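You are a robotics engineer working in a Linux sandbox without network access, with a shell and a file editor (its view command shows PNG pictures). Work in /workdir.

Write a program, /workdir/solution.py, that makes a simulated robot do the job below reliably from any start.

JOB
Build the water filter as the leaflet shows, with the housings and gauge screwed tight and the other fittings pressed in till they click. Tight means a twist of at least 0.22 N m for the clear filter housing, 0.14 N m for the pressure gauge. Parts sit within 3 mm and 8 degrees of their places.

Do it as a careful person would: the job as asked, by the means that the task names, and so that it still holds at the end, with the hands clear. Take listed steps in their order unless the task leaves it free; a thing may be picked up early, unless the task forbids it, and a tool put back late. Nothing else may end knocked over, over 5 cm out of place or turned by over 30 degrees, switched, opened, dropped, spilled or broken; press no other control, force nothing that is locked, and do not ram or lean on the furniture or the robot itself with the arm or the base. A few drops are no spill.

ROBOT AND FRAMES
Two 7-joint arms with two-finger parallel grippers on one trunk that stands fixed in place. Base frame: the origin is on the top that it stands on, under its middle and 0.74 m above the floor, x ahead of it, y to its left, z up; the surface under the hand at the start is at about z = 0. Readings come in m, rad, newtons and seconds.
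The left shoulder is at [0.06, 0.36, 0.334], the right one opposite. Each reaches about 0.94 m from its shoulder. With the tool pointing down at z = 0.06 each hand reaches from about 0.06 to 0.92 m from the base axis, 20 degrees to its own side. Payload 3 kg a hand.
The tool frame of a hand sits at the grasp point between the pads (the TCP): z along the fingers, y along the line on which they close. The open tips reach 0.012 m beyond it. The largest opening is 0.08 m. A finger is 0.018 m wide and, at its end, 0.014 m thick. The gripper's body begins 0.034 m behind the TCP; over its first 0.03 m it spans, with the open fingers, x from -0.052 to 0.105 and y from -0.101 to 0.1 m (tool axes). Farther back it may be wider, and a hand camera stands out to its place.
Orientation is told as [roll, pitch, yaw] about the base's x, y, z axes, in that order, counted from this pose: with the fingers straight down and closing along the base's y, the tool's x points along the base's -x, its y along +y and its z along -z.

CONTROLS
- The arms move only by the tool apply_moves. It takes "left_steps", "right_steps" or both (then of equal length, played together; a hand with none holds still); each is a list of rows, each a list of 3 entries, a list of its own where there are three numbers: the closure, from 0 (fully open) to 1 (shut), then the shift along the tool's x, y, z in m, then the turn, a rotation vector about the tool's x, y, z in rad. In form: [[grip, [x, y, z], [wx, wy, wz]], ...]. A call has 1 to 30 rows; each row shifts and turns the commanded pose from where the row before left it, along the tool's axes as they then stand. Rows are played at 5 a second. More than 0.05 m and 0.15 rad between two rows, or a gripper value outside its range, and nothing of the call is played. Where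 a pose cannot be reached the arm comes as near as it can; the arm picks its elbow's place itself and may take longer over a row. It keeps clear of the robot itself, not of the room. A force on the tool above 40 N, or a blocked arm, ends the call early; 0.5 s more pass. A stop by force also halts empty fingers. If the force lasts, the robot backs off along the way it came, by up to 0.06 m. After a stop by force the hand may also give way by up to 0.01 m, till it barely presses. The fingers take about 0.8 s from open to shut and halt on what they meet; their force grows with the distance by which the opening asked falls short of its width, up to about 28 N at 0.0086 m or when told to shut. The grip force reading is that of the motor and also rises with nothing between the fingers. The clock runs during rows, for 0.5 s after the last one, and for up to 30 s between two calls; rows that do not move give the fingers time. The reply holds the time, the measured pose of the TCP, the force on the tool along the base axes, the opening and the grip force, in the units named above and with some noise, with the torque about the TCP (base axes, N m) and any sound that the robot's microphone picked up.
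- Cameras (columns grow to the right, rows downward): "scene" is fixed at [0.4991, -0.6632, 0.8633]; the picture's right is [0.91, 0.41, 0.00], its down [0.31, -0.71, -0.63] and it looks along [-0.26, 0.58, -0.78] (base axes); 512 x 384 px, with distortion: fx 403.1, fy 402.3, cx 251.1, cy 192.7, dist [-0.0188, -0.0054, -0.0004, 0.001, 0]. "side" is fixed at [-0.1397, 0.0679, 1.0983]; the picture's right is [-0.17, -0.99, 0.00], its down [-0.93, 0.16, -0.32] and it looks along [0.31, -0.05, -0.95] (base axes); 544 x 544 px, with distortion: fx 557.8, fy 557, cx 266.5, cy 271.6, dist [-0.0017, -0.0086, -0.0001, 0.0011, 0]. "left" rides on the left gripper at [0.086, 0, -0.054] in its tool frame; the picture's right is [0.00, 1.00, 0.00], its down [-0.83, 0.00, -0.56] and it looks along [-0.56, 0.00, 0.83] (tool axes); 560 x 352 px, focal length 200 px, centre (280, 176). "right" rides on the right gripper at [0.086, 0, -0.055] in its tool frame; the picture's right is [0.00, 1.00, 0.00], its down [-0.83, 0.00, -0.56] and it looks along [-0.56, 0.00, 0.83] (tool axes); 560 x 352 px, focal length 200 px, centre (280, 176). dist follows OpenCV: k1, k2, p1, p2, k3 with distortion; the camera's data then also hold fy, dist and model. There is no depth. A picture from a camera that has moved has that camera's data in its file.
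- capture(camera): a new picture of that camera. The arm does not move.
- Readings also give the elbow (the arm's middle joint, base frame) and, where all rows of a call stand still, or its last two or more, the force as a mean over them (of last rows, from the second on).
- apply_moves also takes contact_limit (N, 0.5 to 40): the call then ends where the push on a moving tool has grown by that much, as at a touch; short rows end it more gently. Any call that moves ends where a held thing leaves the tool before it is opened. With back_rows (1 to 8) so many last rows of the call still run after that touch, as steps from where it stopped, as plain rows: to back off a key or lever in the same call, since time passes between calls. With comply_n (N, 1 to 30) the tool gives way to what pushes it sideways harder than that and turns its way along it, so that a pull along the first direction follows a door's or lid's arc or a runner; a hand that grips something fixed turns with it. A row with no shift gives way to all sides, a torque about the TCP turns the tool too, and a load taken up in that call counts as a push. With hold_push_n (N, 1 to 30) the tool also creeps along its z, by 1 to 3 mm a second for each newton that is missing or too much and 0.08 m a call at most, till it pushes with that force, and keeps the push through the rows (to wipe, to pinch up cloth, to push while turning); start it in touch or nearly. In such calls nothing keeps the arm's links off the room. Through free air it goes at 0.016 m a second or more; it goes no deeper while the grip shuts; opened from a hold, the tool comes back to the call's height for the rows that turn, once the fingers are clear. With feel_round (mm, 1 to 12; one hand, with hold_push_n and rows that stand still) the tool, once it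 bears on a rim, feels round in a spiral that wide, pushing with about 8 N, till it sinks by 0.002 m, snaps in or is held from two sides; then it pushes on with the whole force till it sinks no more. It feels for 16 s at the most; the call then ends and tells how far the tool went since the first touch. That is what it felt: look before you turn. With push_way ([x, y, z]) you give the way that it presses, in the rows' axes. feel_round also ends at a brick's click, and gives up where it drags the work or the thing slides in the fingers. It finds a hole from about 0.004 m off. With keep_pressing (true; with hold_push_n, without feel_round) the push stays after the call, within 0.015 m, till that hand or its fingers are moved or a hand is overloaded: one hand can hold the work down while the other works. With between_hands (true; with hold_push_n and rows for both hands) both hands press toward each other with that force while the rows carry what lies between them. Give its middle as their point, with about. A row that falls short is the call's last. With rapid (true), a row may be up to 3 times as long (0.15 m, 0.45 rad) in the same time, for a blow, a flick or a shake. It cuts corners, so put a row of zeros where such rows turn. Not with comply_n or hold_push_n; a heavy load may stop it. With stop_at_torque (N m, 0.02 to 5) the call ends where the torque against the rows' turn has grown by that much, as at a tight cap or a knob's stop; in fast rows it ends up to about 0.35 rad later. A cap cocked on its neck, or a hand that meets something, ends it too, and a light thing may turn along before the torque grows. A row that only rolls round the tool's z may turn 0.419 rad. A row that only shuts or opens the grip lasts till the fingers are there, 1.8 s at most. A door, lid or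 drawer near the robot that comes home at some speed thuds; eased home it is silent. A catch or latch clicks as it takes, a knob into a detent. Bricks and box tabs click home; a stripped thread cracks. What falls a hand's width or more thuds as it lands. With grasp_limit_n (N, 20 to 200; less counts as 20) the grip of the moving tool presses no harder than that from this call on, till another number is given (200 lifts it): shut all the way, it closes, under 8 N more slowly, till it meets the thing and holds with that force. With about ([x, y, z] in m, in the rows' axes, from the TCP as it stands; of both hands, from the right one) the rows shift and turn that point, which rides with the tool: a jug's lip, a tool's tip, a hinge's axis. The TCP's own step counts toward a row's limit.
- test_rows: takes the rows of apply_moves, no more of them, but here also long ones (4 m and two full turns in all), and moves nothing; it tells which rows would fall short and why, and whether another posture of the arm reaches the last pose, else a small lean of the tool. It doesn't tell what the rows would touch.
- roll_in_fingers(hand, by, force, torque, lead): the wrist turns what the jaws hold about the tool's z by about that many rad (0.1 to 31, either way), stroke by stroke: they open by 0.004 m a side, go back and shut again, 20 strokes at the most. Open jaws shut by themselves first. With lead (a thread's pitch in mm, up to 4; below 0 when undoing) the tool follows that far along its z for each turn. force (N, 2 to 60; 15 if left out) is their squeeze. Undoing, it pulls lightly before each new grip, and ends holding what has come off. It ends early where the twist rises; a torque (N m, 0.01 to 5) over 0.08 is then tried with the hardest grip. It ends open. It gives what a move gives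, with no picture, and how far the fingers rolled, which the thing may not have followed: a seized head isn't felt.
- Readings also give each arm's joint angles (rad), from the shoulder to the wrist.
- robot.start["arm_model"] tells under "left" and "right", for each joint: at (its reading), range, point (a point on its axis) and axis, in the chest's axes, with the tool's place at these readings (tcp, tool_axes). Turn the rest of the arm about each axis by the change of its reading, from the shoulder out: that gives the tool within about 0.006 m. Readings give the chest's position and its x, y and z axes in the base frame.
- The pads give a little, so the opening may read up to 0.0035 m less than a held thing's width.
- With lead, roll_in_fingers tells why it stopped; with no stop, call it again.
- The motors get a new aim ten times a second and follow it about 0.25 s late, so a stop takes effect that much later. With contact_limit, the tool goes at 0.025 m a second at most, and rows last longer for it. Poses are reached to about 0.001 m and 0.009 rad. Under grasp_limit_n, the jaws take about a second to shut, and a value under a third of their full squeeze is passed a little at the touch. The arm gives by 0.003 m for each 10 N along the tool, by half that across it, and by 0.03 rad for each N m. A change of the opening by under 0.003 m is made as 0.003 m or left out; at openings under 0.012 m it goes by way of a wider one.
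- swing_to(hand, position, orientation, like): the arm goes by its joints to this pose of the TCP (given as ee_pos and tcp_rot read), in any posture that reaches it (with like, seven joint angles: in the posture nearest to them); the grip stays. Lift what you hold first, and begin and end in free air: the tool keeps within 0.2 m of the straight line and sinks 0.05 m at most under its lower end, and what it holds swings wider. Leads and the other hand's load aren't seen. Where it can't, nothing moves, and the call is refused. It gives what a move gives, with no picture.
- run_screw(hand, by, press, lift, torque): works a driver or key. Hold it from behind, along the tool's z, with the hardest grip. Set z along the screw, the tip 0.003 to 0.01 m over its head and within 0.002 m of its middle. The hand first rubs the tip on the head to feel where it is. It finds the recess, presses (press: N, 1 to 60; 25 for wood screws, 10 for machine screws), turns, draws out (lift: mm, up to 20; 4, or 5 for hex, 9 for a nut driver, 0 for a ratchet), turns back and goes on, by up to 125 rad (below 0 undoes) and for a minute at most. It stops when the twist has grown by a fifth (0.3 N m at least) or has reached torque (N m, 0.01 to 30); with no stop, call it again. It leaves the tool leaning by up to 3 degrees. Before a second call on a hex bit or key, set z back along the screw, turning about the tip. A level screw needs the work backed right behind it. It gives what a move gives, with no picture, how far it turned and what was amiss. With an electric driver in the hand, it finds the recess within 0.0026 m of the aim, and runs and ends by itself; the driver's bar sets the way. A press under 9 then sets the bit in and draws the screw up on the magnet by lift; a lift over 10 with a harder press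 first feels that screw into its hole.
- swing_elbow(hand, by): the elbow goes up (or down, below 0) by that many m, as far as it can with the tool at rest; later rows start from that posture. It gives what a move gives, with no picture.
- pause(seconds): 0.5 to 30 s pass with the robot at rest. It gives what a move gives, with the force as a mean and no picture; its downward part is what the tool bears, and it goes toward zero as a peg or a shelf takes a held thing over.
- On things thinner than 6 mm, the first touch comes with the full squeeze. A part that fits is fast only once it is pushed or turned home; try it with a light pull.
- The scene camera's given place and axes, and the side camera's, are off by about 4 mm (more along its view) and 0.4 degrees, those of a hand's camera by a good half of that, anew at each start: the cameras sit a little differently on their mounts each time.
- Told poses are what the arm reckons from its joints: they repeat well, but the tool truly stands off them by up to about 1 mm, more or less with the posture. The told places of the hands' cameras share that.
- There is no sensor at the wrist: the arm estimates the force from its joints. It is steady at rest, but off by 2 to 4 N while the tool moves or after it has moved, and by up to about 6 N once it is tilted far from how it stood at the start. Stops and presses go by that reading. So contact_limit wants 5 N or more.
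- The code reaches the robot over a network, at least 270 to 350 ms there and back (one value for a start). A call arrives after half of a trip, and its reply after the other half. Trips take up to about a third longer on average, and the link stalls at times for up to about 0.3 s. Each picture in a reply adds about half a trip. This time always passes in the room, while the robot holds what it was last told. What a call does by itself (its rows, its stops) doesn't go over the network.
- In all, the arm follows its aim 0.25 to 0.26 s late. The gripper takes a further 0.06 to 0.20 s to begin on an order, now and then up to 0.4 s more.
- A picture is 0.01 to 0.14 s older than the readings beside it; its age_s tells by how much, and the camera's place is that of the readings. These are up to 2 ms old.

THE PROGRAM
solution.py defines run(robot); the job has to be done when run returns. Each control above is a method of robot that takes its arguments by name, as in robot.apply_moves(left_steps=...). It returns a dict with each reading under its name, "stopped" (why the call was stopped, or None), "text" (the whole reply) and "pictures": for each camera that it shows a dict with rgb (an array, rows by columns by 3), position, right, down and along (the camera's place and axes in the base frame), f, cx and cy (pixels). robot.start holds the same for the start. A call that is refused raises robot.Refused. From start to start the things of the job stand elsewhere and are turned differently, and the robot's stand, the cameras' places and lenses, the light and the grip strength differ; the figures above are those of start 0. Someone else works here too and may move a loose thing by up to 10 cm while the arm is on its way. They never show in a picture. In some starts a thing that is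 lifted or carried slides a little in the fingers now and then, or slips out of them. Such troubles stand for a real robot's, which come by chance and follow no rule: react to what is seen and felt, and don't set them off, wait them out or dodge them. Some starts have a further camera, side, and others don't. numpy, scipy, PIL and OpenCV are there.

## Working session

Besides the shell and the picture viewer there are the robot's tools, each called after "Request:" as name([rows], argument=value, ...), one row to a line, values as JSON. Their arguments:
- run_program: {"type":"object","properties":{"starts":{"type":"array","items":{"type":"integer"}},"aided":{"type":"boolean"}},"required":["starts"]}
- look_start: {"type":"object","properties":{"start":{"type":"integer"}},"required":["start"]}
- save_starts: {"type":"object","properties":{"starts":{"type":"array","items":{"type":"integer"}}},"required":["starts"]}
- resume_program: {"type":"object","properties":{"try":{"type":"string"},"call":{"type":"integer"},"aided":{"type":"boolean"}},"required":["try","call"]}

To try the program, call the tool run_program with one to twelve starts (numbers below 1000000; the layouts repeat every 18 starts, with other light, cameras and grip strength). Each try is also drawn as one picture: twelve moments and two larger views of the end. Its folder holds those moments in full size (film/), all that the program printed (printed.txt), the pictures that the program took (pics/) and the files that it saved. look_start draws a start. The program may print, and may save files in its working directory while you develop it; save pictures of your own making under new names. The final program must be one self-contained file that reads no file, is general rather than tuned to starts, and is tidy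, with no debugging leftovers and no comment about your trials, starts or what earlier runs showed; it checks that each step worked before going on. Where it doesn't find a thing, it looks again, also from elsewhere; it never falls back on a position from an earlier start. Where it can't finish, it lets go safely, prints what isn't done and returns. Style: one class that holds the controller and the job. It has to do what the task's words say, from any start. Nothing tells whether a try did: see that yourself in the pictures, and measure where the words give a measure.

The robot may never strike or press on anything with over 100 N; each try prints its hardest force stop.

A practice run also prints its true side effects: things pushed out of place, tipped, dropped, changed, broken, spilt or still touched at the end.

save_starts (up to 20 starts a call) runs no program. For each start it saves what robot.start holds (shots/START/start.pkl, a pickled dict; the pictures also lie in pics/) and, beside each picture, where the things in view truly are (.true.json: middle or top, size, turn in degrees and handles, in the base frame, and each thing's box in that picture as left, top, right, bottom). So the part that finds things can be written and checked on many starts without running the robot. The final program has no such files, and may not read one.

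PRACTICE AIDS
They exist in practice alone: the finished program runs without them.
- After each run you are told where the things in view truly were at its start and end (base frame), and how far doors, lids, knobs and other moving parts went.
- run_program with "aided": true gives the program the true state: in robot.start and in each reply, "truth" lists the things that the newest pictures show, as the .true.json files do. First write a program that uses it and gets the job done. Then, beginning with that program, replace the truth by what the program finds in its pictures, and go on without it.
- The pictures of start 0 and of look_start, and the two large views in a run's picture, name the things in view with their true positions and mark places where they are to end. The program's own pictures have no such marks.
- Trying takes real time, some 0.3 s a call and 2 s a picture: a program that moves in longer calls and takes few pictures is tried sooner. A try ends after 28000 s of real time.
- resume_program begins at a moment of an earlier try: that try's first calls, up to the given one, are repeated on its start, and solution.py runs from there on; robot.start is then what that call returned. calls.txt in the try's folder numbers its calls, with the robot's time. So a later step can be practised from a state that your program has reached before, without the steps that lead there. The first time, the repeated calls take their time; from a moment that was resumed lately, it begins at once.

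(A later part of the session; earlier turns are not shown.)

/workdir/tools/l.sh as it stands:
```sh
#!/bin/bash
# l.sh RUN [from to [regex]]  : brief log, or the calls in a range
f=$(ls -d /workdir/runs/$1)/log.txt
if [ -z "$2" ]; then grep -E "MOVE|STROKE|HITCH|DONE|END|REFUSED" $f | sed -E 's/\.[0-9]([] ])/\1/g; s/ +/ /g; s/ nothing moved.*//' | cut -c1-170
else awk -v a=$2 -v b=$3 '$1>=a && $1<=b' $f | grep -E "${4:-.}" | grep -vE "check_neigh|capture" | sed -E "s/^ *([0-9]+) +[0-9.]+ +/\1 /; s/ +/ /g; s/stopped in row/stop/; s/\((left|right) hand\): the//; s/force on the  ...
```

```bash
cd /workdir && tools/l.sh 014_start19; tools/l.sh 014_start19 60 171 "stop_at|TRUE|STROKE|HITCH" | cut -c1-170 | head -50
```

```text
 28 43 MOVE gauge left [263 -180 37] tilt15 op58 c0 -> left [262 65 69] tilt15 op58 c0 final w40 tips16 gc0 cpu10 real69
 50 85 STROKE gauge right [262 65 65] tilt15 op50 c4 sweep285
 171 286 END 0 cpu11 real459
62 . r 30 {stop_at_torque: 0.8} [262.2 64.7 69.4] e[1.1 -2.7 1.0] [-3.6 3.3 -5.9] F [0.6, -9.0, 6.9] Mz 0.02 op 38.7 
63 . r 7 {stop_at_torque: 0.8} [262.2 64.7 69.2] e[-0.2 -2.0 1.0] [0.1 2.8 -6.3] F [-0.7, -6.4, 8.1] Mz 0.2 op 38.7 
64 TRUE [(base, [325.0 104.0 29.0], -4.0, 0), (gauge, [262.0 65.0 56.0], 156.0, 0)]
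71 . r 30 {stop_at_torque: 0.8} [262.2 64.8 68.3] e[0.9 -2.7 0.9] [1.6 -1.0 -7.2] F [1.8, -8.2, 3.5] Mz 0.02 op 38.7 
72 . r 7 {stop_at_torque: 0.8} [262.2 64.8 68.1] e[-0.4 -1.7 0.9] [-1.7 -1.3 -3.2] F [-1.5, -5.5, 5.0] Mz -0.1 op 38.5 
73 TRUE [(base, [325.0 104.0 29.0], -4.0, 0), (gauge, [262.0 65.0 55.0], -129.0, 0)]
80 . r 30 {stop_at_torque: 0.8} [261.9 64.9 67.5] e[0.8 -2.9 1.0] [-1.7 2.9 0.2] F [-2.9, -10.4, 7.8] Mz 0.13 op 39.0 
81 . r 7 {stop_at_torque: 0.8} [262.0 65.0 67.3] e[-0.8 -1.9 1.0] [-0.3 1.0 -3.2] F [-3.9, -7.5, 5.9] Mz 0.09 op 39.0 
82 TRUE [(base, [325.0 104.0 29.0], -4.0, 0), (gauge, [262.0 65.0 54.0], -54.0, 0)]
89 . r 23 {stop_at_torque: 0.8} [261.6 64.4 66.8] e[2.1 -2.4 1.1] [-1.4 1.7 -1.7] F [5.1, -8.7, 5.7] Mz 0.06 op 38.7 
90 TRUE [(base, [325.0 104.0 29.0], -4.0, 0), (gauge, [262.0 64.0 53.0], 133.0, 0)]
91 . r 20 {stop_at_torque: 0.5} [261.6 64.7 66.6] e[0.2 -2.9 1.1] [0.7 4.5 217.6] F [1.2, -0.7, 1.6] Mz 0.04 op 38.7 ! stop 17  torque grew by the amount asked
92 TRUE [(base, [325.0 104.0 29.0], -4.0, 0), (gauge, [262.0 64.0 53.0], 80.0, 0)]
98 . r 5 {stop_at_torque: 0.5} [261.2 63.9 66.2] e[0.5 -0.1 0.9] [1.8 1.1 284.6] F [-0.5, 0.6, 1.3] Mz -0.09 op 38.7 ! stop 2  torque grew by the amount asked
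99 TRUE [(base, [325.0 104.0 29.0], -4.0, 0), (gauge, [262.0 64.0 53.0], 82.0, 0)]
105 . r 5 {stop_at_torque: 0.5} [261.3 63.9 67.1] e[0.8 0.1 1.0] [2.7 1.0 244.5] F [-0.2, 0.5, -0.6] Mz -0.11 op 38.7 ! stop 3  torque grew by the amount asked
106 TRUE [(base, [325.0 104.0 29.0], -4.0, 0), (gauge, [262.0 64.0 53.0], 82.0, 0)]
112 . r 5 {stop_at_torque: 0.5} [261.9 64.0 67.1] e[1.2 0.1 1.1] [0.1 -0.4 187.5] F [0.4, 1.0, 1.0] Mz -0.1 op 38.5 ! stop 4  torque grew by the amount asked
113 TRUE [(base, [325.0 104.0 29.0], -4.0, 0), (gauge, [262.0 64.0 53.0], 82.0, 0)]
119 . r 5 {stop_at_torque: 0.5} [262.1 64.1 67.0] e[0.7 0.2 1.0] [2.3 0.2 256.2] F [1.7, 0.9, -1.0] Mz 0.02 op 38.7 ! stop 3  torque grew by the amount asked
120 TRUE [(base, [325.0 104.0 29.0], -4.0, 0), (gauge, [262.0 64.0 53.0], 83.0, 0)]
126 . r 5 {stop_at_torque: 0.5} [262.3 64.2 66.9] e[0.8 0.4 1.0] [0.2 0.1 218.1] F [2.0, 2.4, 0.1] Mz 0.01 op 38.7 ! stop 3  torque grew by the amount asked
127 TRUE [(base, [325.0 104.0 29.0], -4.0, 0), (gauge, [262.0 64.0 53.0], 81.0, 0)]
133 . r 5 {stop_at_torque: 0.5} [262.4 64.3 66.9] e[0.7 0.4 1.1] [0.3 -1.0 271.7] F [0.1, -1.7, 1.4] Mz 0.0 op 38.7 ! stop 3  torque grew by the amount asked
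134 TRUE [(base, [325.0 104.0 29.0], -4.0, 0), (gauge, [262.0 64.0 53.0], 83.0, 0)]
140 . r 5 {stop_at_torque: 0.5} [262.8 64.5 66.5] e[1.0 0.5 0.9] [2.3 0.6 190.2] F [0.7, 1.3, 0.8] Mz -0.09 op 38.5 ! stop 4  torque grew by the amount asked
141 TRUE [(base, [325.0 104.0 29.0], -4.0, 0), (gauge, [262.0 64.0 53.0], 82.0, 0)]
147 . r 5 {stop_at_torque: 0.5} [262.1 64.1 66.3] e[-0.1 0.2 1.0] [2.2 -0.6 246.2] F [0.0, -1.2, 0.4] Mz -0.1 op 38.7 ! stop 3  torque grew by the amount asked
148 TRUE [(base, [325.0 104.0 29.0], -4.0, 0), (gauge, [262.0 64.0 53.0], 83.0, 0)]
154 . r 5 {stop_at_torque: 0.5} [262.3 64.2 66.3] e[0.7 0.3 1.0] [1.1 -1.8 241.9] F [1.3, 0.8, 1.0] Mz -0.11 op 38.7 ! stop 3  torque grew by the amount asked
155 TRUE [(base, [325.0 104.0 29.0], -4.0, 0), (gauge, [262.0 64.0 53.0], 83.0, 0)]
161 . r 5 {stop_at_torque: 0.5} [262.4 64.2 66.2] e[0.6 0.3 1.1] [2.1 0.5 240.7] F [1.2, 0.6, -0.9] Mz -0.07 op 38.7 ! stop 3  torque grew by the amount asked
162 TRUE [(base, [325.0 104.0 29.0], -4.0, 0), (gauge, [262.0 64.0 53.0], 82.0, 0)]
168 . r 5 {stop_at_torque: 0.5} [262.5 64.3 66.2] e[0.6 0.3 1.1] [-0.5 -0.4 248.7] F [0.9, 0.5, 0.5] Mz 0.14 op 38.7 ! stop 3  torque grew by the amount asked
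169 TRUE [(base, [325.0 104.0 29.0], -4.0, 0), (gauge, [262.0 64.0 53.0], 82.0, 0)]
```

```bash
cd /workdir && tools/l.sh 014_start43
```

```text
 28 44 MOVE knob left [259 -313 25] tilt30 op47 c3 -> left [316 -140 57] tilt30 op47 c0 final w29 tips2 gc0 cpu12 real70
 51 95 DONE knob 
 51 95 MOVE spout right [421 -456 146] tilt26 op27 c0 -> right [314 -199 171] tilt30 op27 c0 final w9 tips121 gc0 cpu13 real145
 63 115 HITCH RuntimeError the spout needs another stance 
 63 115 MOVE spout held -> right [315 -197 182] tilt29 op27 c0 final w9 tips121 gc0 cpu13 real172
 75 147 HITCH RuntimeError the spout did not go in 
 75 147 MOVE spout held -> right [317 -200 187] tilt29 op27 c11 w9 tips121 gc0 cpu14 real231
 88 183 HITCH RuntimeError the spout did not go in 
 88 183 MOVE spout held -> right [314 -198 181] tilt30 op27 c12 final w9 tips121 gc0 cpu15 real296
 91 187 HITCH RuntimeError the spout needs another stance 
 91 187 MOVE spout held -> right [315 -200 215] tilt27 op27 c0 final w9 tips121 gc0 cpu15 real303
 96 192 HITCH RuntimeError the spout needs another stance 
 96 192 MOVE spout held -> right [315 -205 249] tilt23 op27 c0 final w9 tips121 gc0 cpu15 real313
 106 207 HITCH RuntimeError the spout did not go in 
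 106 207 MOVE spout held -> right [315 -205 249] tilt21 op27 c12 final w9 tips121 gc0 cpu16 real336
 116 221 HITCH RuntimeError the spout did not go in 
 116 221 MOVE spout held -> right [310 -200 254] tilt20 op27 c21 w9 tips121 gc0 cpu17 real359
 119 226 HITCH RuntimeError the spout needs another stance 
 119 226 MOVE spout held -> right [315 -201 257] tilt49 op27 c6 final w9 tips121 gc0 cpu17 real369
 121 230 HITCH RuntimeError the spout needs another stance 
 121 230 MOVE spout held -> right [316 -206 276] tilt33 op27 c0 final w9 tips121 gc0 cpu17 real375
 130 243 HITCH RuntimeError the spout did not go in 
 130 243 MOVE spout held -> right [316 -206 276] tilt33 op27 c12 final w9 tips121 gc0 cpu18 real394
 131 245 END 1 cpu18 real397
```

```bash
cd /workdir && tools/l.sh 014_start43 51 76 | cut -c1-175; cat tools/pics.py
```

```text
51 fit track base s1.00 f0.81 d[0.1 0.2 -0.1] [361.7 -81.0 27.9] err[0.7 1.0 -1.1] tilt 0.0/0 yaw -91.6/-91.0
51 fit check_seat knob s0.99 f0.59 d[-0.1 -0.0 -0.2] [316.0 -139.8 50.3] err[0.0 0.2 -0.7] tilt 0.2/0
51 DONE knob 
51 MOVE spout right [421.0 -456.4 146.1] tilt26 op27 c0.6 -> right [314.5 -199.7 171.3] tilt30 op27 c0.6 final w9 tips121 gc0.8 cpu13 real145
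51 way c2.7 [156, 462]
52 . l 2 [315.0 -139.5 156.0] e[-0.2 -0.3 0.1] [1.1 -2.5 -0.1] F [1.5, 1.0, -0.9] Mz 0.07 op 46.8 
53 . l swing [445.9 459.0 461.6] e[130.8 598.4 305.7] [-208.5 -741.6 988.4] F [1.3, 1.1, -0.9] Mz -0.06 op 46.8 dq0.01
53 way c2.0 [462, 176]
54 . r swing [421.3 -456.6 175.7] e[-25.0 1.9 -285.9] [-393.7 558.9 1685.8] F [-0.5, 0.0, 0.3] Mz -0.18 op 79.9 dq0.03
55 . r 1 [421.2 -456.4 175.9] e[0.0 0.1 -0.0] [2.3 -1.5 -1.7] F [-0.2, 0.1, 0.3] Mz -0.22 op 27.2 
56 fit approach spout s1.29 f0.79 d[0.2 -1.1 0.0] [419.3 -480.0 87.8] err[1.3 1.0 -1.2] tilt 3.5/4 yaw -94.2/-94.0
57 . r 1 [421.0 -457.0 172.5] e[0.0 0.4 -0.4] [-0.5 1.9 -1.6] F [-0.8, -0.3, 0.9] Mz -0.18 op 27.2 
58 . r 7 {contact_limit: 8} [420.7 -457.6 146.5] e[-0.3 -0.2 0.4] [-0.5 1.9 -1.6] F [-0.4, 0.1, 0.5] Mz -0.21 op 27.2 
59 . r 1 [420.7 -457.6 146.5] e[-0.1 -0.1 0.2] [-0.2 0.9 -0.8] F [-0.4, 0.1, 0.7] Mz -0.21 op 9.2 
60 . r 3 [420.5 -456.9 170.1] e[-0.4 0.6 -0.2] [-0.2 0.9 1.2] F [-0.2, 0.3, -2.1] Mz -0.22 op 9.2 
60 way c3.7 [290, 291]
61 . r 3 [420.3 -456.6 289.7] e[-0.4 0.6 -0.5] [0.0 2.3 -2.3] F [1.0, 0.2, -2.9] Mz -0.06 op 9.2 
62 . r swing [314.2 -199.2 291.0] e[-106.3 257.7 1.0] [-59.2 -1.0 44.6] F [1.3, -0.7, -0.8] Mz -0.27 op 9.2 dq0.01
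63 prior spout [313.4 -225.1 233.7] err[-0.6 -1.1 1.7] tilt 0.1/4 yaw -91.8/-92.0
63 fit fitted spout s1.03 f0.67 d[0.1 0.3 -0.6] [313.6 -224.8 233.1] err[-0.4 -0.8 1.1] tilt 0.4/4 yaw -91.6/-92.0
63 fit fitted spout s1.23 f0.82 d[-0.2 0.7 0.3] [313.1 -228.4 223.6] err[-0.9 -4.4 -8.4] tilt 0.7/4 yaw -91.4/-92.0
63 fit fitted spout s1.21 f0.82 d[-0.2 0.2 0.5] [313.2 -227.5 224.9] err[-0.8 -3.5 -7.1] tilt 0.2/4 yaw -91.4/-92.0
63 fit fitted spout s1.21 f0.82 d[-0.1 -1.4 1.0] [313.3 -230.0 225.9] err[-0.7 -6.0 -6.1] tilt 3.1/4 yaw -91.3/-92.0
63 fit track base s1.01 f0.67 d[0.5 -0.2 0.1] [362.2 -81.1 28.1] err[1.2 0.9 -0.9] tilt 0.0/0 yaw -91.3/-91.0
63 HITCH RuntimeError the spout needs another stance 
63 MOVE spout held -> right [315.6 -197.8 182.3] tilt29 op27 c0.6 final w9 tips121 gc0.8 cpu13 real172
63 way c1.4 [291, 302]
64 . r 1 [315.1 -198.2 302.4] e[-0.5 -0.4 0.1] [-1.1 3.7 -1.0] F [-0.3, 0.0, -1.2] Mz -0.27 op 9.2 
65 prior spout [314.1 -226.8 234.8] err[-0.9 -4.8 -7.2] tilt 0.3/5 yaw -91.4/-92.0
65 fit fitted spout s1.21 f0.82 d[0.1 0.0 0.3] [314.2 -226.8 235.0] err[-0.8 -4.8 -7.0] tilt 0.3/5 yaw -91.2/-92.0
65 fit fitted spout s1.25 f0.78 d[0.9 -1.6 0.7] [314.3 -251.7 228.5] err[-0.7 -29.7 -13.5] tilt 23.8/5 yaw -91.5/-92.0
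65 fit fitted spout s1.15 f0.69 d[-0.0 -0.5 0.9] [313.9 -230.9 228.1] err[-1.1 -8.9 -13.9] tilt 3.4/5 yaw -91.2/-92.0
65 fit fitted spout s1.21 f0.80 d[0.1 0.6 0.7] [314.1 -226.8 233.2] err[-0.9 -4.8 -8.8] tilt 0.3/5 yaw -91.1/-92.0
65 fit track base s1.02 f0.69 d[0.1 -0.3 0.0] [362.3 -81.4 28.0] err[1.3 0.6 -1.0] tilt 0.0/0 yaw -91.2/-91.0
66 . r 2 [315.9 -198.8 214.7] e[0.1 -0.6 0.7] [-2.1 3.3 0.4] F [-0.3, 0.3, -0.3] Mz -0.06 op 9.2 
67 prior spout [315.1 -227.4 147.3] err[0.1 -4.4 -6.7] tilt 0.2/5 yaw -91.2/-92.0
67 fit fitted spout s1.21 f0.83 d[-0.2 0.2 -0.0] [314.9 -227.2 147.3] err[-0.1 -4.2 -6.7] tilt 0.3/5 yaw -91.1/-92.0
67 fit fitted spout s1.15 f0.69 d[-0.0 -0.3 0.6] [314.9 -233.7 141.9] err[-0.1 -10.7 -12.1] tilt 5.3/5 yaw -91.2/-92.0
67 fit fitted spout s1.21 f0.77 d[-0.2 0.5 0.3] [314.8 -229.6 142.4] err[-0.2 -6.6 -11.6] tilt 1.8/5 yaw -91.1/-92.0
67 fit fitted spout s1.21 f0.78 d[-0.2 0.2 0.5] [314.8 -228.8 143.0] err[-0.2 -5.8 -11.0] tilt 1.2/5 yaw -91.1/-92.0
67 fit track base s1.00 f0.74 d[-0.3 -0.2 0.0] [362.0 -81.6 28.0] err[1.0 0.4 -1.0] tilt 0.0/0 yaw -91.3/-91.0
68 . r 1 [315.2 -198.6 206.1] e[-0.2 -0.1 0.1] [-3.3 -3.6 4.0] F [0.4, -0.1, 0.4] Mz -0.05 op 9.2 
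69 . r 8 {contact_limit: 8} [315.6 -198.5 191.6] e[0.2 0.0 9.6] [-1.3 -2.8 3.5] F [-0.4, 0.5, 1.0] Mz -0.12 op 9.2 ! stop 7  force on the tool changed by as much as was asked
70 . r 4 {contact_limit: 8} [315.5 -198.1 191.6] e[0.2 0.4 9.6] [-1.1 -3.0 4.8] F [0.1, -1.3, 0.4] Mz -0.1 op 9.2 ! stop 3  force on the tool changed by as much as was asked
71 . r 5 {hold_push_n: 26, feel_round: 4} [316.7 -198.1 190.9] e[1.2 0.0 -0.7] [5.4 9.4 -26.4] F [-1.4, 1.1, 7.4] Mz -0.06 op 9.2 ! the right tool went since the first touch: 
72 . r 3 {contact_limit: 8} [317.0 -198.6 190.8] e[0.3 -0.5 8.8] [6.3 4.7 3.1] F [-1.4, -0.2, 0.3] Mz -0.02 op 9.2 ! stop 2  force on the tool changed by as much as was asked
73 . r 3 {contact_limit: 8} [317.5 -198.2 190.9] e[0.8 -0.1 8.9] [-3.1 -1.8 4.8] F [-0.1, -1.0, 1.3] Mz -0.1 op 9.2 ! stop 3  force on the tool changed by as much as was asked
74 TRUE [(base, [361.0 -82.0 29.0], -91.0, 0), (spout, [319.0 -223.0 133.0], -89.0, 4)]
75 . r 4 [317.5 -199.6 214.4] e[-0.1 -1.4 -0.5] [0.0 0.0 0.0] F [-0.7, 0.0, -2.3] Mz -0.08 op 9.2 
75 HITCH RuntimeError the spout did not go in 
75 MOVE spout held -> right [317.4 -200.7 187.0] tilt29 op27 c11.5 w9 tips121 gc0.8 cpu14 real231
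75 way c3.5 [305, 277]
76 . r 2 [316.7 -199.0 304.4] e[-0.8 -0.1 -0.2] [-0.1 -1.7 -1.0] F [-1.2, 0.0, -2.2] Mz -0.02 op 9.2 
"""pics.py RUN call[:x0,y0,x1,y1] ... : montage of a run's pictures by my call numbers"""
import sys; from replay import *; from data import mont
d,R=replies(sys.argv[1]); ims=[]
for a in sys.argv[2:]:
    n,_,box=a.partition(':'); im=list(dec(R[int(n)][2])['pictures'].values())[0]['rgb']
    if box: x0,y0,x1,y1=map(int,box.split(',')); im=im[y0:y1,x0:x1]
    im=np.clip(im*(245/np.percentile(im,99.5)),0,255).astype(np.uint8); k=560/im.shape[1]
    ims.append(cv2.putText(cv2.resize(im,None,fx=k,fy=k,interpolation=cv2.INTER_CUBIC),n,(4,16),0,.6,(255,0,255),2))
mont(ims,'/tmp/p.png',2 if len(ims)<5 else 3)
```

```bash
cd /workdir/tools && export OMP_NUM_THREADS=1 && python pics.py 014_start43 56 63 67 74 && cat replay.py fits.py
```

```text
"""replay.py RUN [src]: feeds a run's recorded replies to its solution (or to the current src); stops when calls differ"""
import sys,glob,pickle,cv2,numpy as np
class Done(BaseException): pass
def replies(run):
    import os; os.environ["START"]=run.split("start")[-1]
    d=glob.glob(f'/workdir/runs/{run}')[0]; out=[]
    with open(d+'/replies.pkl','rb') as f:
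        try:
            while 1: out.append(pickle.load(f))
        except EOFError: pass
    return d,out
def dec(r): return {**r,'pictures':{c:{**p,'rgb':cv2.imdecode(p['rgb'],1)} for c,p in r['pictures'].items()}}
class Fake:
    class Refused(Exception): pass
    def __init__(s,R,upto=1e9): s.R=R; s.k=0; s.start=dec(R[0][2]); s.upto=upto
    def __getattr__(s,name):
        def call(**k):
            s.k+=1
            if s.k>=len(s.R) or s.k>s.upto or s.R[s.k][0]!=name: raise Done(s.k)
            r=s.R[s.k][2]
            if isinstance(r,str): raise s.Refused(r)
            return dec(r)
        return call
def replay(run,upto=1e9,current=False):
    d,R=replies(run); G={'__name__':'sol'}
    if current:
        for f in sorted(glob.glob('/workdir/src/[1-9]*.py')): exec(compile(open(f).read(),f,'exec'),G)
    else: exec(compile(open(d+'/solution.py').read(),d+'/solution.py','exec'),G)
    try: G['run'](Fake(R,upto),False)
    except Done as e:
        tb=e.__traceback__; G['L']={}
        while tb: G['L'][tb.tb_frame.f_code.co_name]=tb.tb_frame.f_locals; tb=tb.tb_next
    return G
"""fits.py RUN...: replays runs with their own program and stores every refit call (for offline tuning)"""
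import sys,os
from replay import *
def extract(run):
    d,R=replies(run); G={'__name__':'sol'}; exec(compile(open(d+'/solution.py').read(),d+'/solution.py','exec'),G); D=G['_D']; out=[]
    look=G['FilterBuilder'].look
    def look2(b,arm): v=look(b,arm); v.call=D.calls; return v
    G['FilterBuilder'].look=look2
    def hook(name):
        f=G[name]
        def g(kind,pose,views,*a,**k):
            who=sys._getframe(1).f_code.co_name; V=views if isinstance(views,list) else [views]
            if who!='fitted' and hasattr(V[0],'call'): out.append(dict(who=who,kind=kind,pose=pose,views=[(v.call,v.mount.error,v.tool,v.opening) for v in V],screens=[(t.kind,t.pose) for t in a[1]] if len(a)>1 and isinstance(a[1],list) else [],truth=D.truth,run=run))
            return f(kind,pose,views,*a,**k)
        G[name]=g
    hook('refit'); hook('refit_held')
    try: G['run'](Fake(R),False)
    except Done as e: print('diverged at',e,'of',len(R))
    pickle.dump(out,open(d+'/fits.pkl','wb'))
_R={}
def cases(runs,**want):
    from lib import read_view,Record,make_thing,SHAPES,carry,length
    for run in runs:
      for d in sorted(glob.glob(f'/workdir/runs/{run}')):
        name=os.path.basename(d)
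        if not os.path.exists(d+'/fits.pkl'): extract(name)
        R=replies(name)[1]
        for c in pickle.load(open(d+'/fits.pkl','rb')):
            if all(c[k] in (v if isinstance(v,(tuple,list)) else [v]) for k,v in want.items()):
                c=Record(**c); V=[]
                for n,err,tool,op in c.views:
                    p=list(dec(R[n][2])['pictures'].values())[0]; v=read_view(p,Record(error=err,doubt=3),tool,op); v.raw=p['rgb']; v.call=n; V.append(v)
                c.views=V; c.screens=[make_thing(*s) for s in c.screens]; mid=carry(c.pose,SHAPES[c.kind].middle)
                c.true=min([t for t in c.truth if c.kind in t['name']],key=lambda t:length(t['centre']-mid),default=None); c.call=V[-1].call
                yield c
if __name__=='__main__':
    for r in sys.argv[1:]: extract(r)
```

View /tmp/p.png

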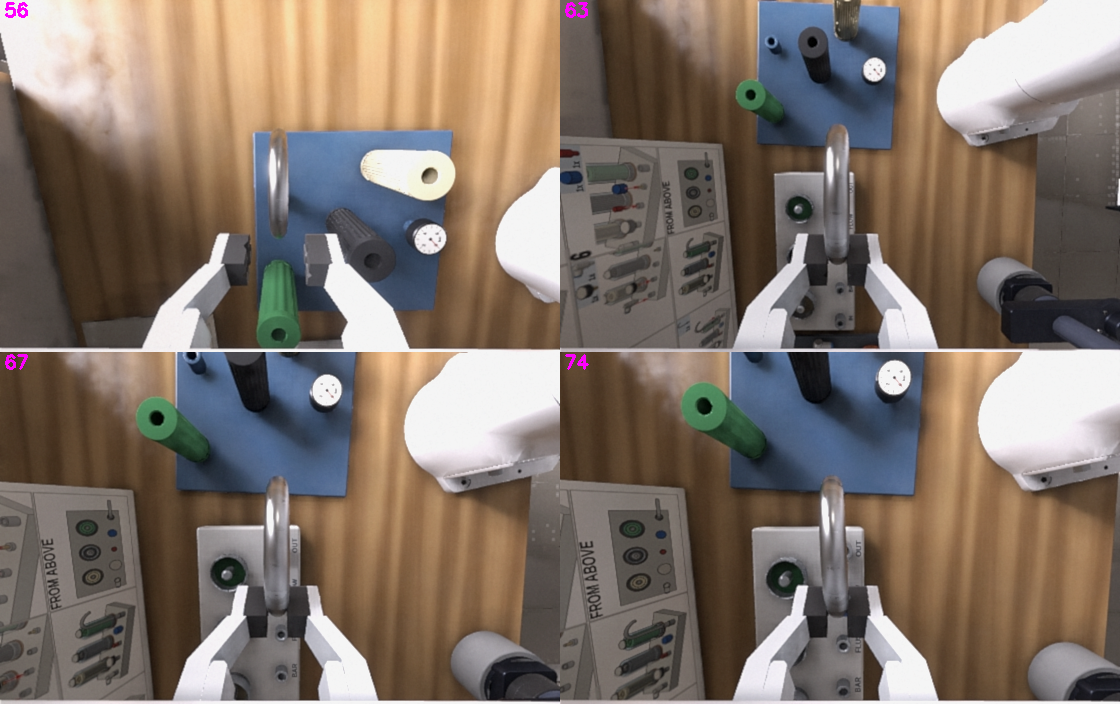

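```bash
cd /workdir && tools/l.sh 014_start1; tools/l.sh 014_start1 28 200 "fit fitted|prior|MOVE|HITCH|DONE|search" | cut -c1-150 | awk '/fit fitted/{n++; if(n%4!=1) next} {print}'
```

```text
 28 42 MOVE ring left [248 515 28] tilt30 op14 c1 -> left [249 159 67] tilt30 op10 c3 final w4 tips-2 gc0 cpu9 real63
 48 78 DONE ring 
 48 78 MOVE ring right [261 320 31] tilt30 op14 c0 -> right [345 109 70] tilt30 op10 c1 final w4 tips1 gc2 cpu10 real114
 69 107 DONE ring 
 69 107 MOVE ring left [294 425 28] tilt30 op14 c2 -> left [394 102 67] tilt30 op10 c3 final w4 tips-2 gc0 cpu11 real154
 85 130 HITCH RuntimeError the ring needs another stance 
 85 130 MOVE ring held -> left [410 149 65] tilt39 op10 c7 final w4 tips-2 gc0 cpu11 real185
 96 144 MOVE poke right [376 101 51] tilt0 op0 c2.1
 108 163 MOVE poke False
 108 163 HITCH RuntimeError the ring is not where it was 
 117 177 HITCH LookupError there is no way to get the ring to its place 
 118 181 END 2 cpu13 real257
28 search base s0.87 f0.52 [325.1 104.4 28.0] err[0.1 0.4 -1.0] tilt 0.0/0 yaw -3.9/-4.0
28 search grey board s1.08 f0.57 [353.4 425.2 11.0] err[-0.6 0.2 -0.0] tilt 0.0/0 yaw -94.1/-94.0
28 search blue board s1.15 f0.61 [372.1 -190.0 14.5] tilt0.0
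28 search leaflet s1.05 f0.80 [614.3 182.6 131.1] tilt0.0
28 search housing s1.13 f0.72 [353.0 226.2 39.2] err[-0.0 0.2 0.2] tilt 79.3/78
28 search housing s1.17 f0.75 [443.1 297.4 62.9] err[0.1 0.4 -1.1] tilt 0.7/0
28 search housing s1.20 f0.75 [439.3 505.3 63.4] err[-0.7 0.3 -0.6] tilt 0.3/0
28 search ring s1.32 f0.93 [268.7 431.0 18.9] err[-0.3 -0.0 1.9] tilt 2.1/0
28 search ring s1.28 f0.87 [262.7 347.3 18.9] err[-0.3 0.3 1.9] tilt 2.2/0
28 search ring s1.27 f0.89 [274.5 514.5 18.6] err[-0.5 -0.5 1.6] tilt 1.6/0
28 search green s1.19 f0.78 [253.3 -287.4 54.4] err[0.3 -0.4 0.4] tilt 0.0/0
28 search black s1.30 f0.85 [396.0 -259.5 53.6] err[0.0 0.5 -0.4] tilt 0.3/0
28 search cream s1.22 f0.75 [482.6 -13.0 20.5] err[-0.4 -0.0 0.5] tilt 89.5/90
28 search stopper s1.05 f0.68 [366.4 411.2 21.6] err[-0.6 0.2 0.6] tilt 2.5/0
28 search knob s1.14 f0.68 [276.8 -63.7 18.1] err[-1.2 0.3 -0.9] tilt 4.4/0
28 search gauge s1.07 f0.60 [263.3 -180.0 25.8] err[0.3 1.0 0.8] tilt 4.2/0
28 search elbow s0.96 f0.60 [382.5 533.3 16.1] err[-0.5 -0.7 0.1] tilt 88.9/90 yaw -150.4/30.0
28 search spout s1.07 f0.60 [456.1 -274.5 87.9] err[0.1 1.5 -1.1] tilt 3.7/4 yaw -96.6/-96.0
28 MOVE ring left [248.0 515.6 28.4] tilt30 op14 c1.4 -> left [249.1 159.8 67.4] tilt30 op10 c3.2 final w4 tips-2 gc0.0 cpu9 real63
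41 prior ring [241.6 134.5 146.6] err[0.6 0.5 0.6] tilt 0.1/0
41 fit fitted ring s1.25 f0.83 d[-0.2 0.1 -0.5] [241.3 134.6 146.1] err[0.3 0.6 0.1] tilt 0.2/0
43 prior ring [241.1 134.6 71.1] err[1.1 0.6 1.1] tilt 0.2/0
43 fit fitted ring s1.30 f0.85 d[-0.4 0.1 -0.1] [240.7 134.7 71.0] err[0.7 0.7 1.0] tilt 0.6/0
48 DONE ring 
48 MOVE ring right [261.9 320.8 31.6] tilt30 op14 c0.7 -> right [345.6 109.7 70.7] tilt30 op10 c1.6 final w4 tips1 gc2.5 cpu10 real114
62 prior ring [327.1 128.8 147.5] err[0.1 0.8 1.5] tilt 0.2/1
62 fit fitted ring s0.93 f0.53 d[-0.1 -0.2 -0.8] [327.0 128.6 146.7] err[0.0 0.6 0.7] tilt 0.2/1
64 prior ring [327.0 128.3 71.3] err[-0.0 -0.7 0.3] tilt 0.3/2
64 fit fitted ring s1.33 f0.87 d[-0.0 -0.1 -0.1] [327.0 128.2 71.2] err[-0.0 -0.8 0.2] tilt 0.3/2
69 DONE ring 
69 MOVE ring left [294.6 425.1 28.4] tilt30 op14 c2.0 -> left [394.9 102.8 67.4] tilt30 op10 c3.1 final w4 tips-2 gc0.0 cpu11 real154
83 prior ring [413.0 122.0 147.1] err[-0.0 1.0 0.1] tilt 0.2/9
83 fit fitted ring s0.90 f0.64 d[-0.0 0.0 0.2] [412.9 122.0 147.2] err[-0.1 1.0 0.2] tilt 0.1/9
85 prior ring [413.5 122.5 71.3] err[0.5 0.5 0.3] tilt 0.0/9
85 fit fitted ring s0.83 f0.54 d[-0.0 -0.1 -0.2] [413.5 122.4 71.0] err[0.5 0.4 0.0] tilt 0.2/9
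85 HITCH RuntimeError the ring needs another stance 
85 MOVE ring held -> left [410.4 149.5 65.9] tilt39 op10 c7.4 final w4 tips-2 gc0.0 cpu11 real185
88 prior ring [413.3 122.8 146.6] err[1.3 0.8 1.6] tilt 0.0/3
88 fit fitted ring s0.88 f0.59 d[-0.4 -0.0 0.4] [412.8 122.8 147.0] err[0.8 0.8 2.0] tilt 0.5/3
90 prior ring [412.1 123.2 71.8] err[0.1 1.2 2.8] tilt 0.1/3
90 fit fitted ring s1.40 f0.90 d[-0.4 0.1 -0.5] [411.7 123.3 71.2] err[-0.3 1.3 2.2] tilt 0.4/3
96 MOVE poke right [376.6 101.3 51.1] tilt0 op0 c2.1
108 MOVE poke False
108 HITCH RuntimeError the ring is not where it was 
117 search ring s0.90 f0.67 [412.7 122.1 44.7] err[0.7 0.1 -1.3] tilt 21.3/20
117 HITCH LookupError there is no way to get the ring to its place 
```

```bash
cd /workdir && tools/l.sh 014_start1 91 108 "^.{12}  \. |MOVE" | cut -c1-150; grep -E "^ *(96|108) " runs/014_start1/log.txt | grep "ring s" | sort -k7,7 | awk '{k=$1; l[k]=$0} END{for(k in l) print l[k]}'; cd tools; export OMP_NUM_THREADS=1; python pics.py 014_start1 90:180,120,380,300 96:180,60,380,240 102:180,100,380,280 108:180,60,380,240
```

```text
91 . l 1 [410.2 149.7 71.8] e[-0.1 -0.0 0.3] [4.0 -0.6 -5.0] F [0.4, -1.4, 1.1] Mz 0.14 op 2.7 
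92 . l 3 {contact_limit: 8} [410.4 149.5 66.3] e[-0.0 -0.2 0.8] [4.0 -0.6 -7.0] F [-2.8, 0.9, 0.4] Mz 0.03 op 2.7 ! stop 3  force on the tool changed 
93 . l 1 {contact_limit: 8} [410.2 150.3 66.5] e[-0.1 0.5 0.9] [-6.8 -5.1 4.6] F [-1.9, -1.4, 3.8] Mz 0.22 op 2.7 
94 . l 1 [410.1 150.2 65.4] e[-0.2 0.4 -0.2] [-1.6 2.0 4.2] F [-1.3, -1.1, -0.9] Mz 0.18 op 9.9 
95 . l 3 [410.1 150.5 105.9] e[-0.3 0.7 0.3] [-3.1 2.0 3.9] F [-2.0, -0.4, -1.1] Mz 0.27 op 9.5 
96 MOVE poke right [376.6 101.3 51.1] tilt0 op0 c2.1
97 . l 2 [410.2 150.3 165.8] e[0.0 0.1 0.1] [-2.3 3.0 0.3] F [0.5, -1.5, 1.2] Mz 0.33 op 9.5 
98 . l swing [445.9 458.7 462.0] e[35.7 308.5 296.2] [1210.9 154.0 -2654.4] F [0.5, 0.6, 0.1] Mz 0.04 op 9.5 dq0.02
99 . r swing [376.2 101.0 171.0] e[-70.1 559.4 -290.6] [-148.1 106.0 2370.7] F [0.4, 0.3, -2.6] Mz -0.02 op 9.5 dq0.06
100 . r 1 [376.2 100.9 170.9] e[-0.2 -0.3 -0.2] [0.0 0.0 1.1] F [1.1, 0.9, -3.3] Mz -0.02 op 0.0 
101 . r 2 [377.3 101.7 92.0] e[0.7 0.4 0.8] [0.0 0.0 0.1] F [2.4, 0.4, -0.4] Mz -0.04 op 0.0 
103 . r 2 {contact_limit: 10} [382.7 102.0 70.3] e[-0.3 -0.2 -0.6] [0.0 0.0 -3.0] F [0.4, 0.0, -2.1] Mz 0.08 op 0.0 
104 . r 3 {contact_limit: 10} [382.9 102.3 63.5] e[-0.1 0.1 -0.4] [-1.7 -1.1 -0.5] F [1.6, -0.5, -0.4] Mz 0.0 op 0.0 
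105 . r 3 {contact_limit: 10} [381.3 101.6 62.5] e[0.1 0.5 0.6] [-1.2 -1.9 -0.5] F [3.4, 0.9, 2.1] Mz -0.02 op 0.0 
106 . r 4 {contact_limit: 10} [381.6 101.0 53.0] e[0.4 -0.1 2.1] [-1.2 -1.9 -2.5] F [0.0, -2.8, 6.3] Mz 0.03 op 0.0 
107 . r 4 [378.5 99.6 110.7] e[-0.7 -0.2 -0.2] [0.0 0.0 -2.5] F [0.9, -0.3, -0.5] Mz 0.04 op 0.0 
108 MOVE poke False
  96  144.6     fit <genexpr> ring s1.07 f0.78 d[0.1 -0.0 0.1] [411.9 123.2 44.7] err[-1.1 0.2 -1.3] tilt 19.0/14
 108  163.9     fit <genexpr> ring s0.91 f0.66 d[-0.3 -0.3 -0.2] [413.9 121.7 44.4] err[1.9 -0.3 -1.6] tilt 19.0/20
```

View /tmp/p.png

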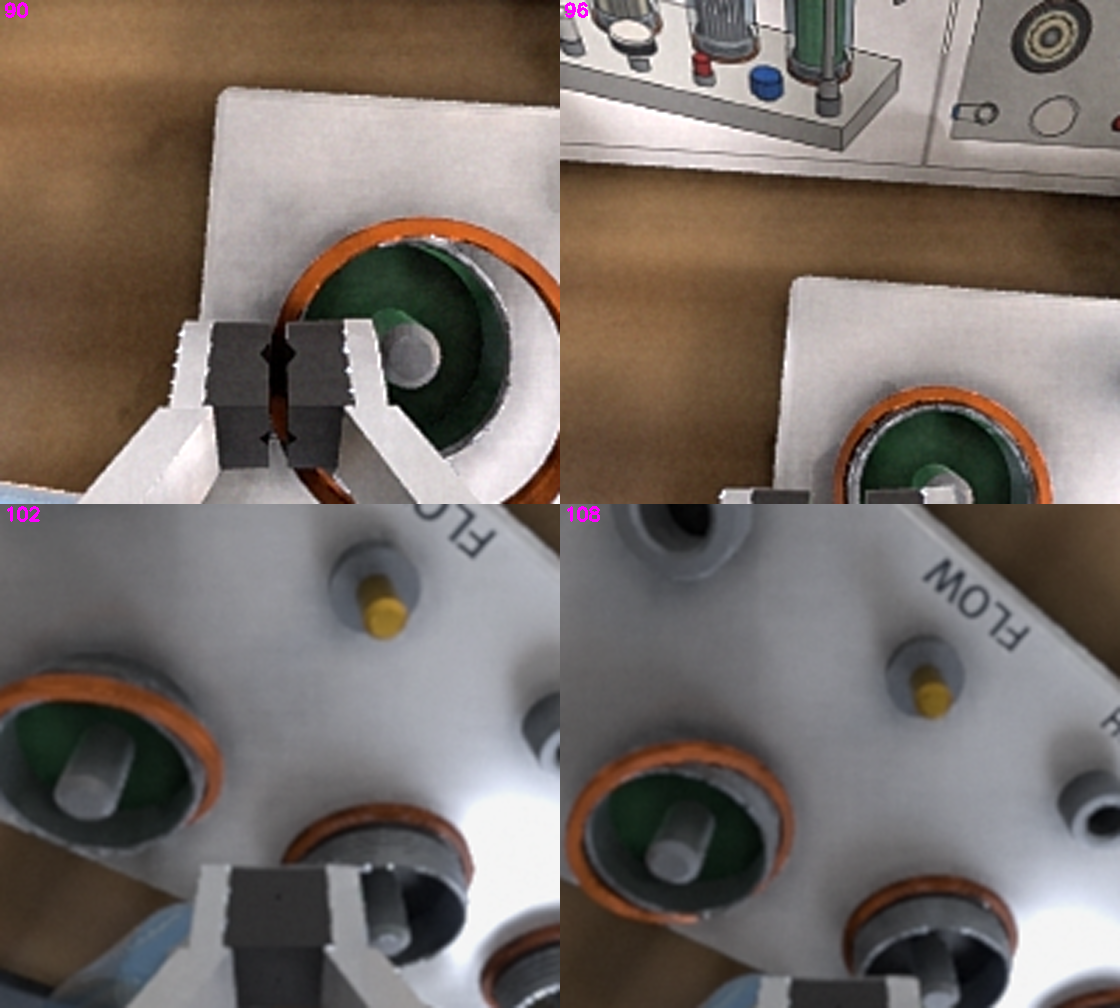

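```bash
cd /workdir && cat tools/exp.py; tail -22 runs/014_start1/calls.txt | cut -c1-120; sed -n 1,250p src/10_geometry.py | grep -E "^def |^[A-Z_, ]+ =" | tr '\n' ';' | cut -c1-2500
```

```text
import numpy as np, math, pickle, os, time
from scipy.spatial.transform import Rotation as Rot
_log=open("log.txt","w")
def print(*a): _log.write(" ".join(map(str,a))+"\n"); _log.flush()
np.set_printoptions(suppress=True,linewidth=200)
R0=np.diag([-1.,1.,-1.]); D=math.radians
def rv(v): return Rot.from_rotvec(v).as_matrix()
def Rz(a): return rv([0,0,D(a)])
def Ry(a): return rv([0,D(a),0])
def Rx(a): return rv([D(a),0,0])
def cam(yaw,elev): return Rz(yaw)@Ry(elev-55.8)@R0
KNOWN=('time','left_','right_','chest','left joints allow','right joints allow')
class B:
    def __init__(s,robot):
        s.r=robot; s.last=robot.start; s.cmd={}; s.shots=[]; s.g={h:max(0,1-s.last[h+'_opening']/0.08) for h in ('left','right')}; s.t0=time.time()
        for h in ('left','right'): s.cmd[h]=s.pose(h)
    def pose(s,h):
        return np.array(s.last[h+'_ee_pos']), Rot.from_euler('xyz',s.last[h+'_tcp_rot']).as_matrix()@R0
    def rows(s,h,p,R,step=0.04,turn=0.14):
        p0,Ra=s.cmd[h]; p=np.array(p,float)
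        w=Rot.from_matrix(Ra.T@R).as_rotvec()
        n=max(1,math.ceil(np.linalg.norm(p-p0)/step-1e-6),math.ceil(np.linalg.norm(w)/turn))
        return [[s.g[h],((Ra@rv(w*i/n)).T@(p-p0)/n).tolist(),(w/n).tolist()] for i in range(n)]
    def tell(s,h,tag):
        L=s.last; q,Q=s.pose(h); p,R=s.cmd[h]
        extra=[l for l in L['text'].split('\n') if not l.startswith(KNOWN)]
        print(f"{L['time']:6.1f} {h[0]} {tag}",'pos',np.round(q*1000,1),'err',np.round((q-p)*1000,1),np.round(Rot.from_matrix(Q@R.T).as_rotvec(),3),'F',L[h+'_contact_force'],'M',L[h+'_moment'],'op',L[h+'_opening'],L[h+'_grip_force'],*extra)
    def go(s,h,p,R=None,step=0.049,turn=0.148,tag='',still=0,**k):
        R=s.cmd[h][1] if R is None else R
        rows=s.rows(h,p,R,step,turn)+[[s.g[h],[0,0,0],[0,0,0]]]*still
        for i in range(0,len(rows),30):
            s.last=s.r.apply_moves(**{h+'_steps':rows[i:i+30]},**k)
            if s.last['stopped']: break
        s.cmd[h]=(np.array(p,float),R); s.tell(h,tag)
        if s.last['stopped'] or 'out of reach' in s.last['text'] or 'hold_push_n' in k or 'comply_n' in k: s.cmd[h]=s.pose(h)
        return s.last
    def by(s,h,d,**k): return s.go(h,s.cmd[h][0]+np.array(d),**k)
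    def grip(s,h,w,**k):
        s.g[h]=1-w/0.08; return s.by(h,[0,0,0],tag=f'grip{w}',**k)
    def call(s,name,h,**k):
        s.last=getattr(s.r,name)(hand=h,**k); s.tell(h,name+str(k)); s.cmd[h]=s.pose(h); s.g[h]=max(0,1-s.last[h+'_opening']/0.08) if name=='roll_in_fingers' else s.g[h]; return s.last
    def campose(s,h,c,R): return np.array(c)-R@np.array([0.086,0,-0.054])
    def aim(s,h,target,dist,R):
        s.go(h,s.campose(h,np.array(target)-R@np.array([-0.5626,0,0.8268])*dist,R),R)
    def shot(s,h,tag='',show=()):
        r=s.r.capture(camera=h)
        s.shots.append(dict(tag=tag,h=h,pic=r['pictures'][h],truth=r.get('truth'),read={k:v for k,v in s.last.items() if k not in('pictures','truth')}))
        print('  shot',len(s.shots)-1,h,tag,[(t['name'].split()[-1],t['centre'],t['yaw'],t['tilt']) for t in r.get('truth') or [] if any(n in t['name'] for n in show)])
        pickle.dump(s.shots,open('shots.pkl','wb'))
        return r.get('truth')
    def home(s):
        for h,y in (('left',0.4),('right',-0.3)):
            p=s.cmd[h][0].copy(); p[2]=0.37
            s.go(h,p,R0); s.go(h,[0.38,y,0.34],R0)
BASE7=np.array([[-0.02551,0.99967,0,0.36123],[-0.99967,-0.02551,0,-0.08186],[0,0,1,0]])
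def on(x,y,z,T=BASE7): return T@np.array([x/1000,y/1000,z/1000,1])
97 146.6 s apply_moves
98 150.2 s swing_to
99 153.1 s swing_to
100 154.4 s apply_moves
101 155.6 s apply_moves
102 155.9 s capture
103 157.8 s apply_moves
104 159.2 s apply_moves
105 160.6 s apply_moves
106 162.3 s apply_moves
107 163.9 s apply_moves
108 164.2 s capture
109 165.8 s apply_moves
110 167.1 s apply_moves
111 168.3 s swing_to
112 170.1 s apply_moves
113 170.4 s capture
114 172.9 s swing_to
115 173.2 s capture
116 177.5 s swing_to
117 177.8 s capture
118 181.9 s swing_to
MM = 0.001;DEG = math.pi / 180;X, Y, Z = np.eye(3);DOWN = np.diag([-1.0, 1.0, -1.0]);CORNERS = np.array(list(itertools.product((-1, 1), repeat=3)));def unit(v):;def length(v):;def wrap(angle):;def turn(vector):;def turn_vector(matrix):;def turn_onto(a, b):;def angle_between(a, b):;def level(azimuth):;def azimuth_of(v):;def frame(place=(0, 0, 0), axes=np.eye(3)):;def inverse(pose):;def carry(pose, points):;def local(pose, points):;def shifted(pose, by):;def turned(pose, rotation, about):;def pose_gap(a, b):;def halfway(a, b):;def between(a, b, step, angle):;def rod(start, end, radius, colour=None, bore=0.0, rims="SEse"):;def pipe(points, radius, colour):;def block(low, high, colour=None, within=np.eye(4), edges=True):;def make_shape(rods=(), blocks=(), step=3 * MM):;def cast(shape, eye, rays, shrink=0.0):;def outline(shape, eye):;def clearance(shape, points):;def skin(shape, count):;
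```

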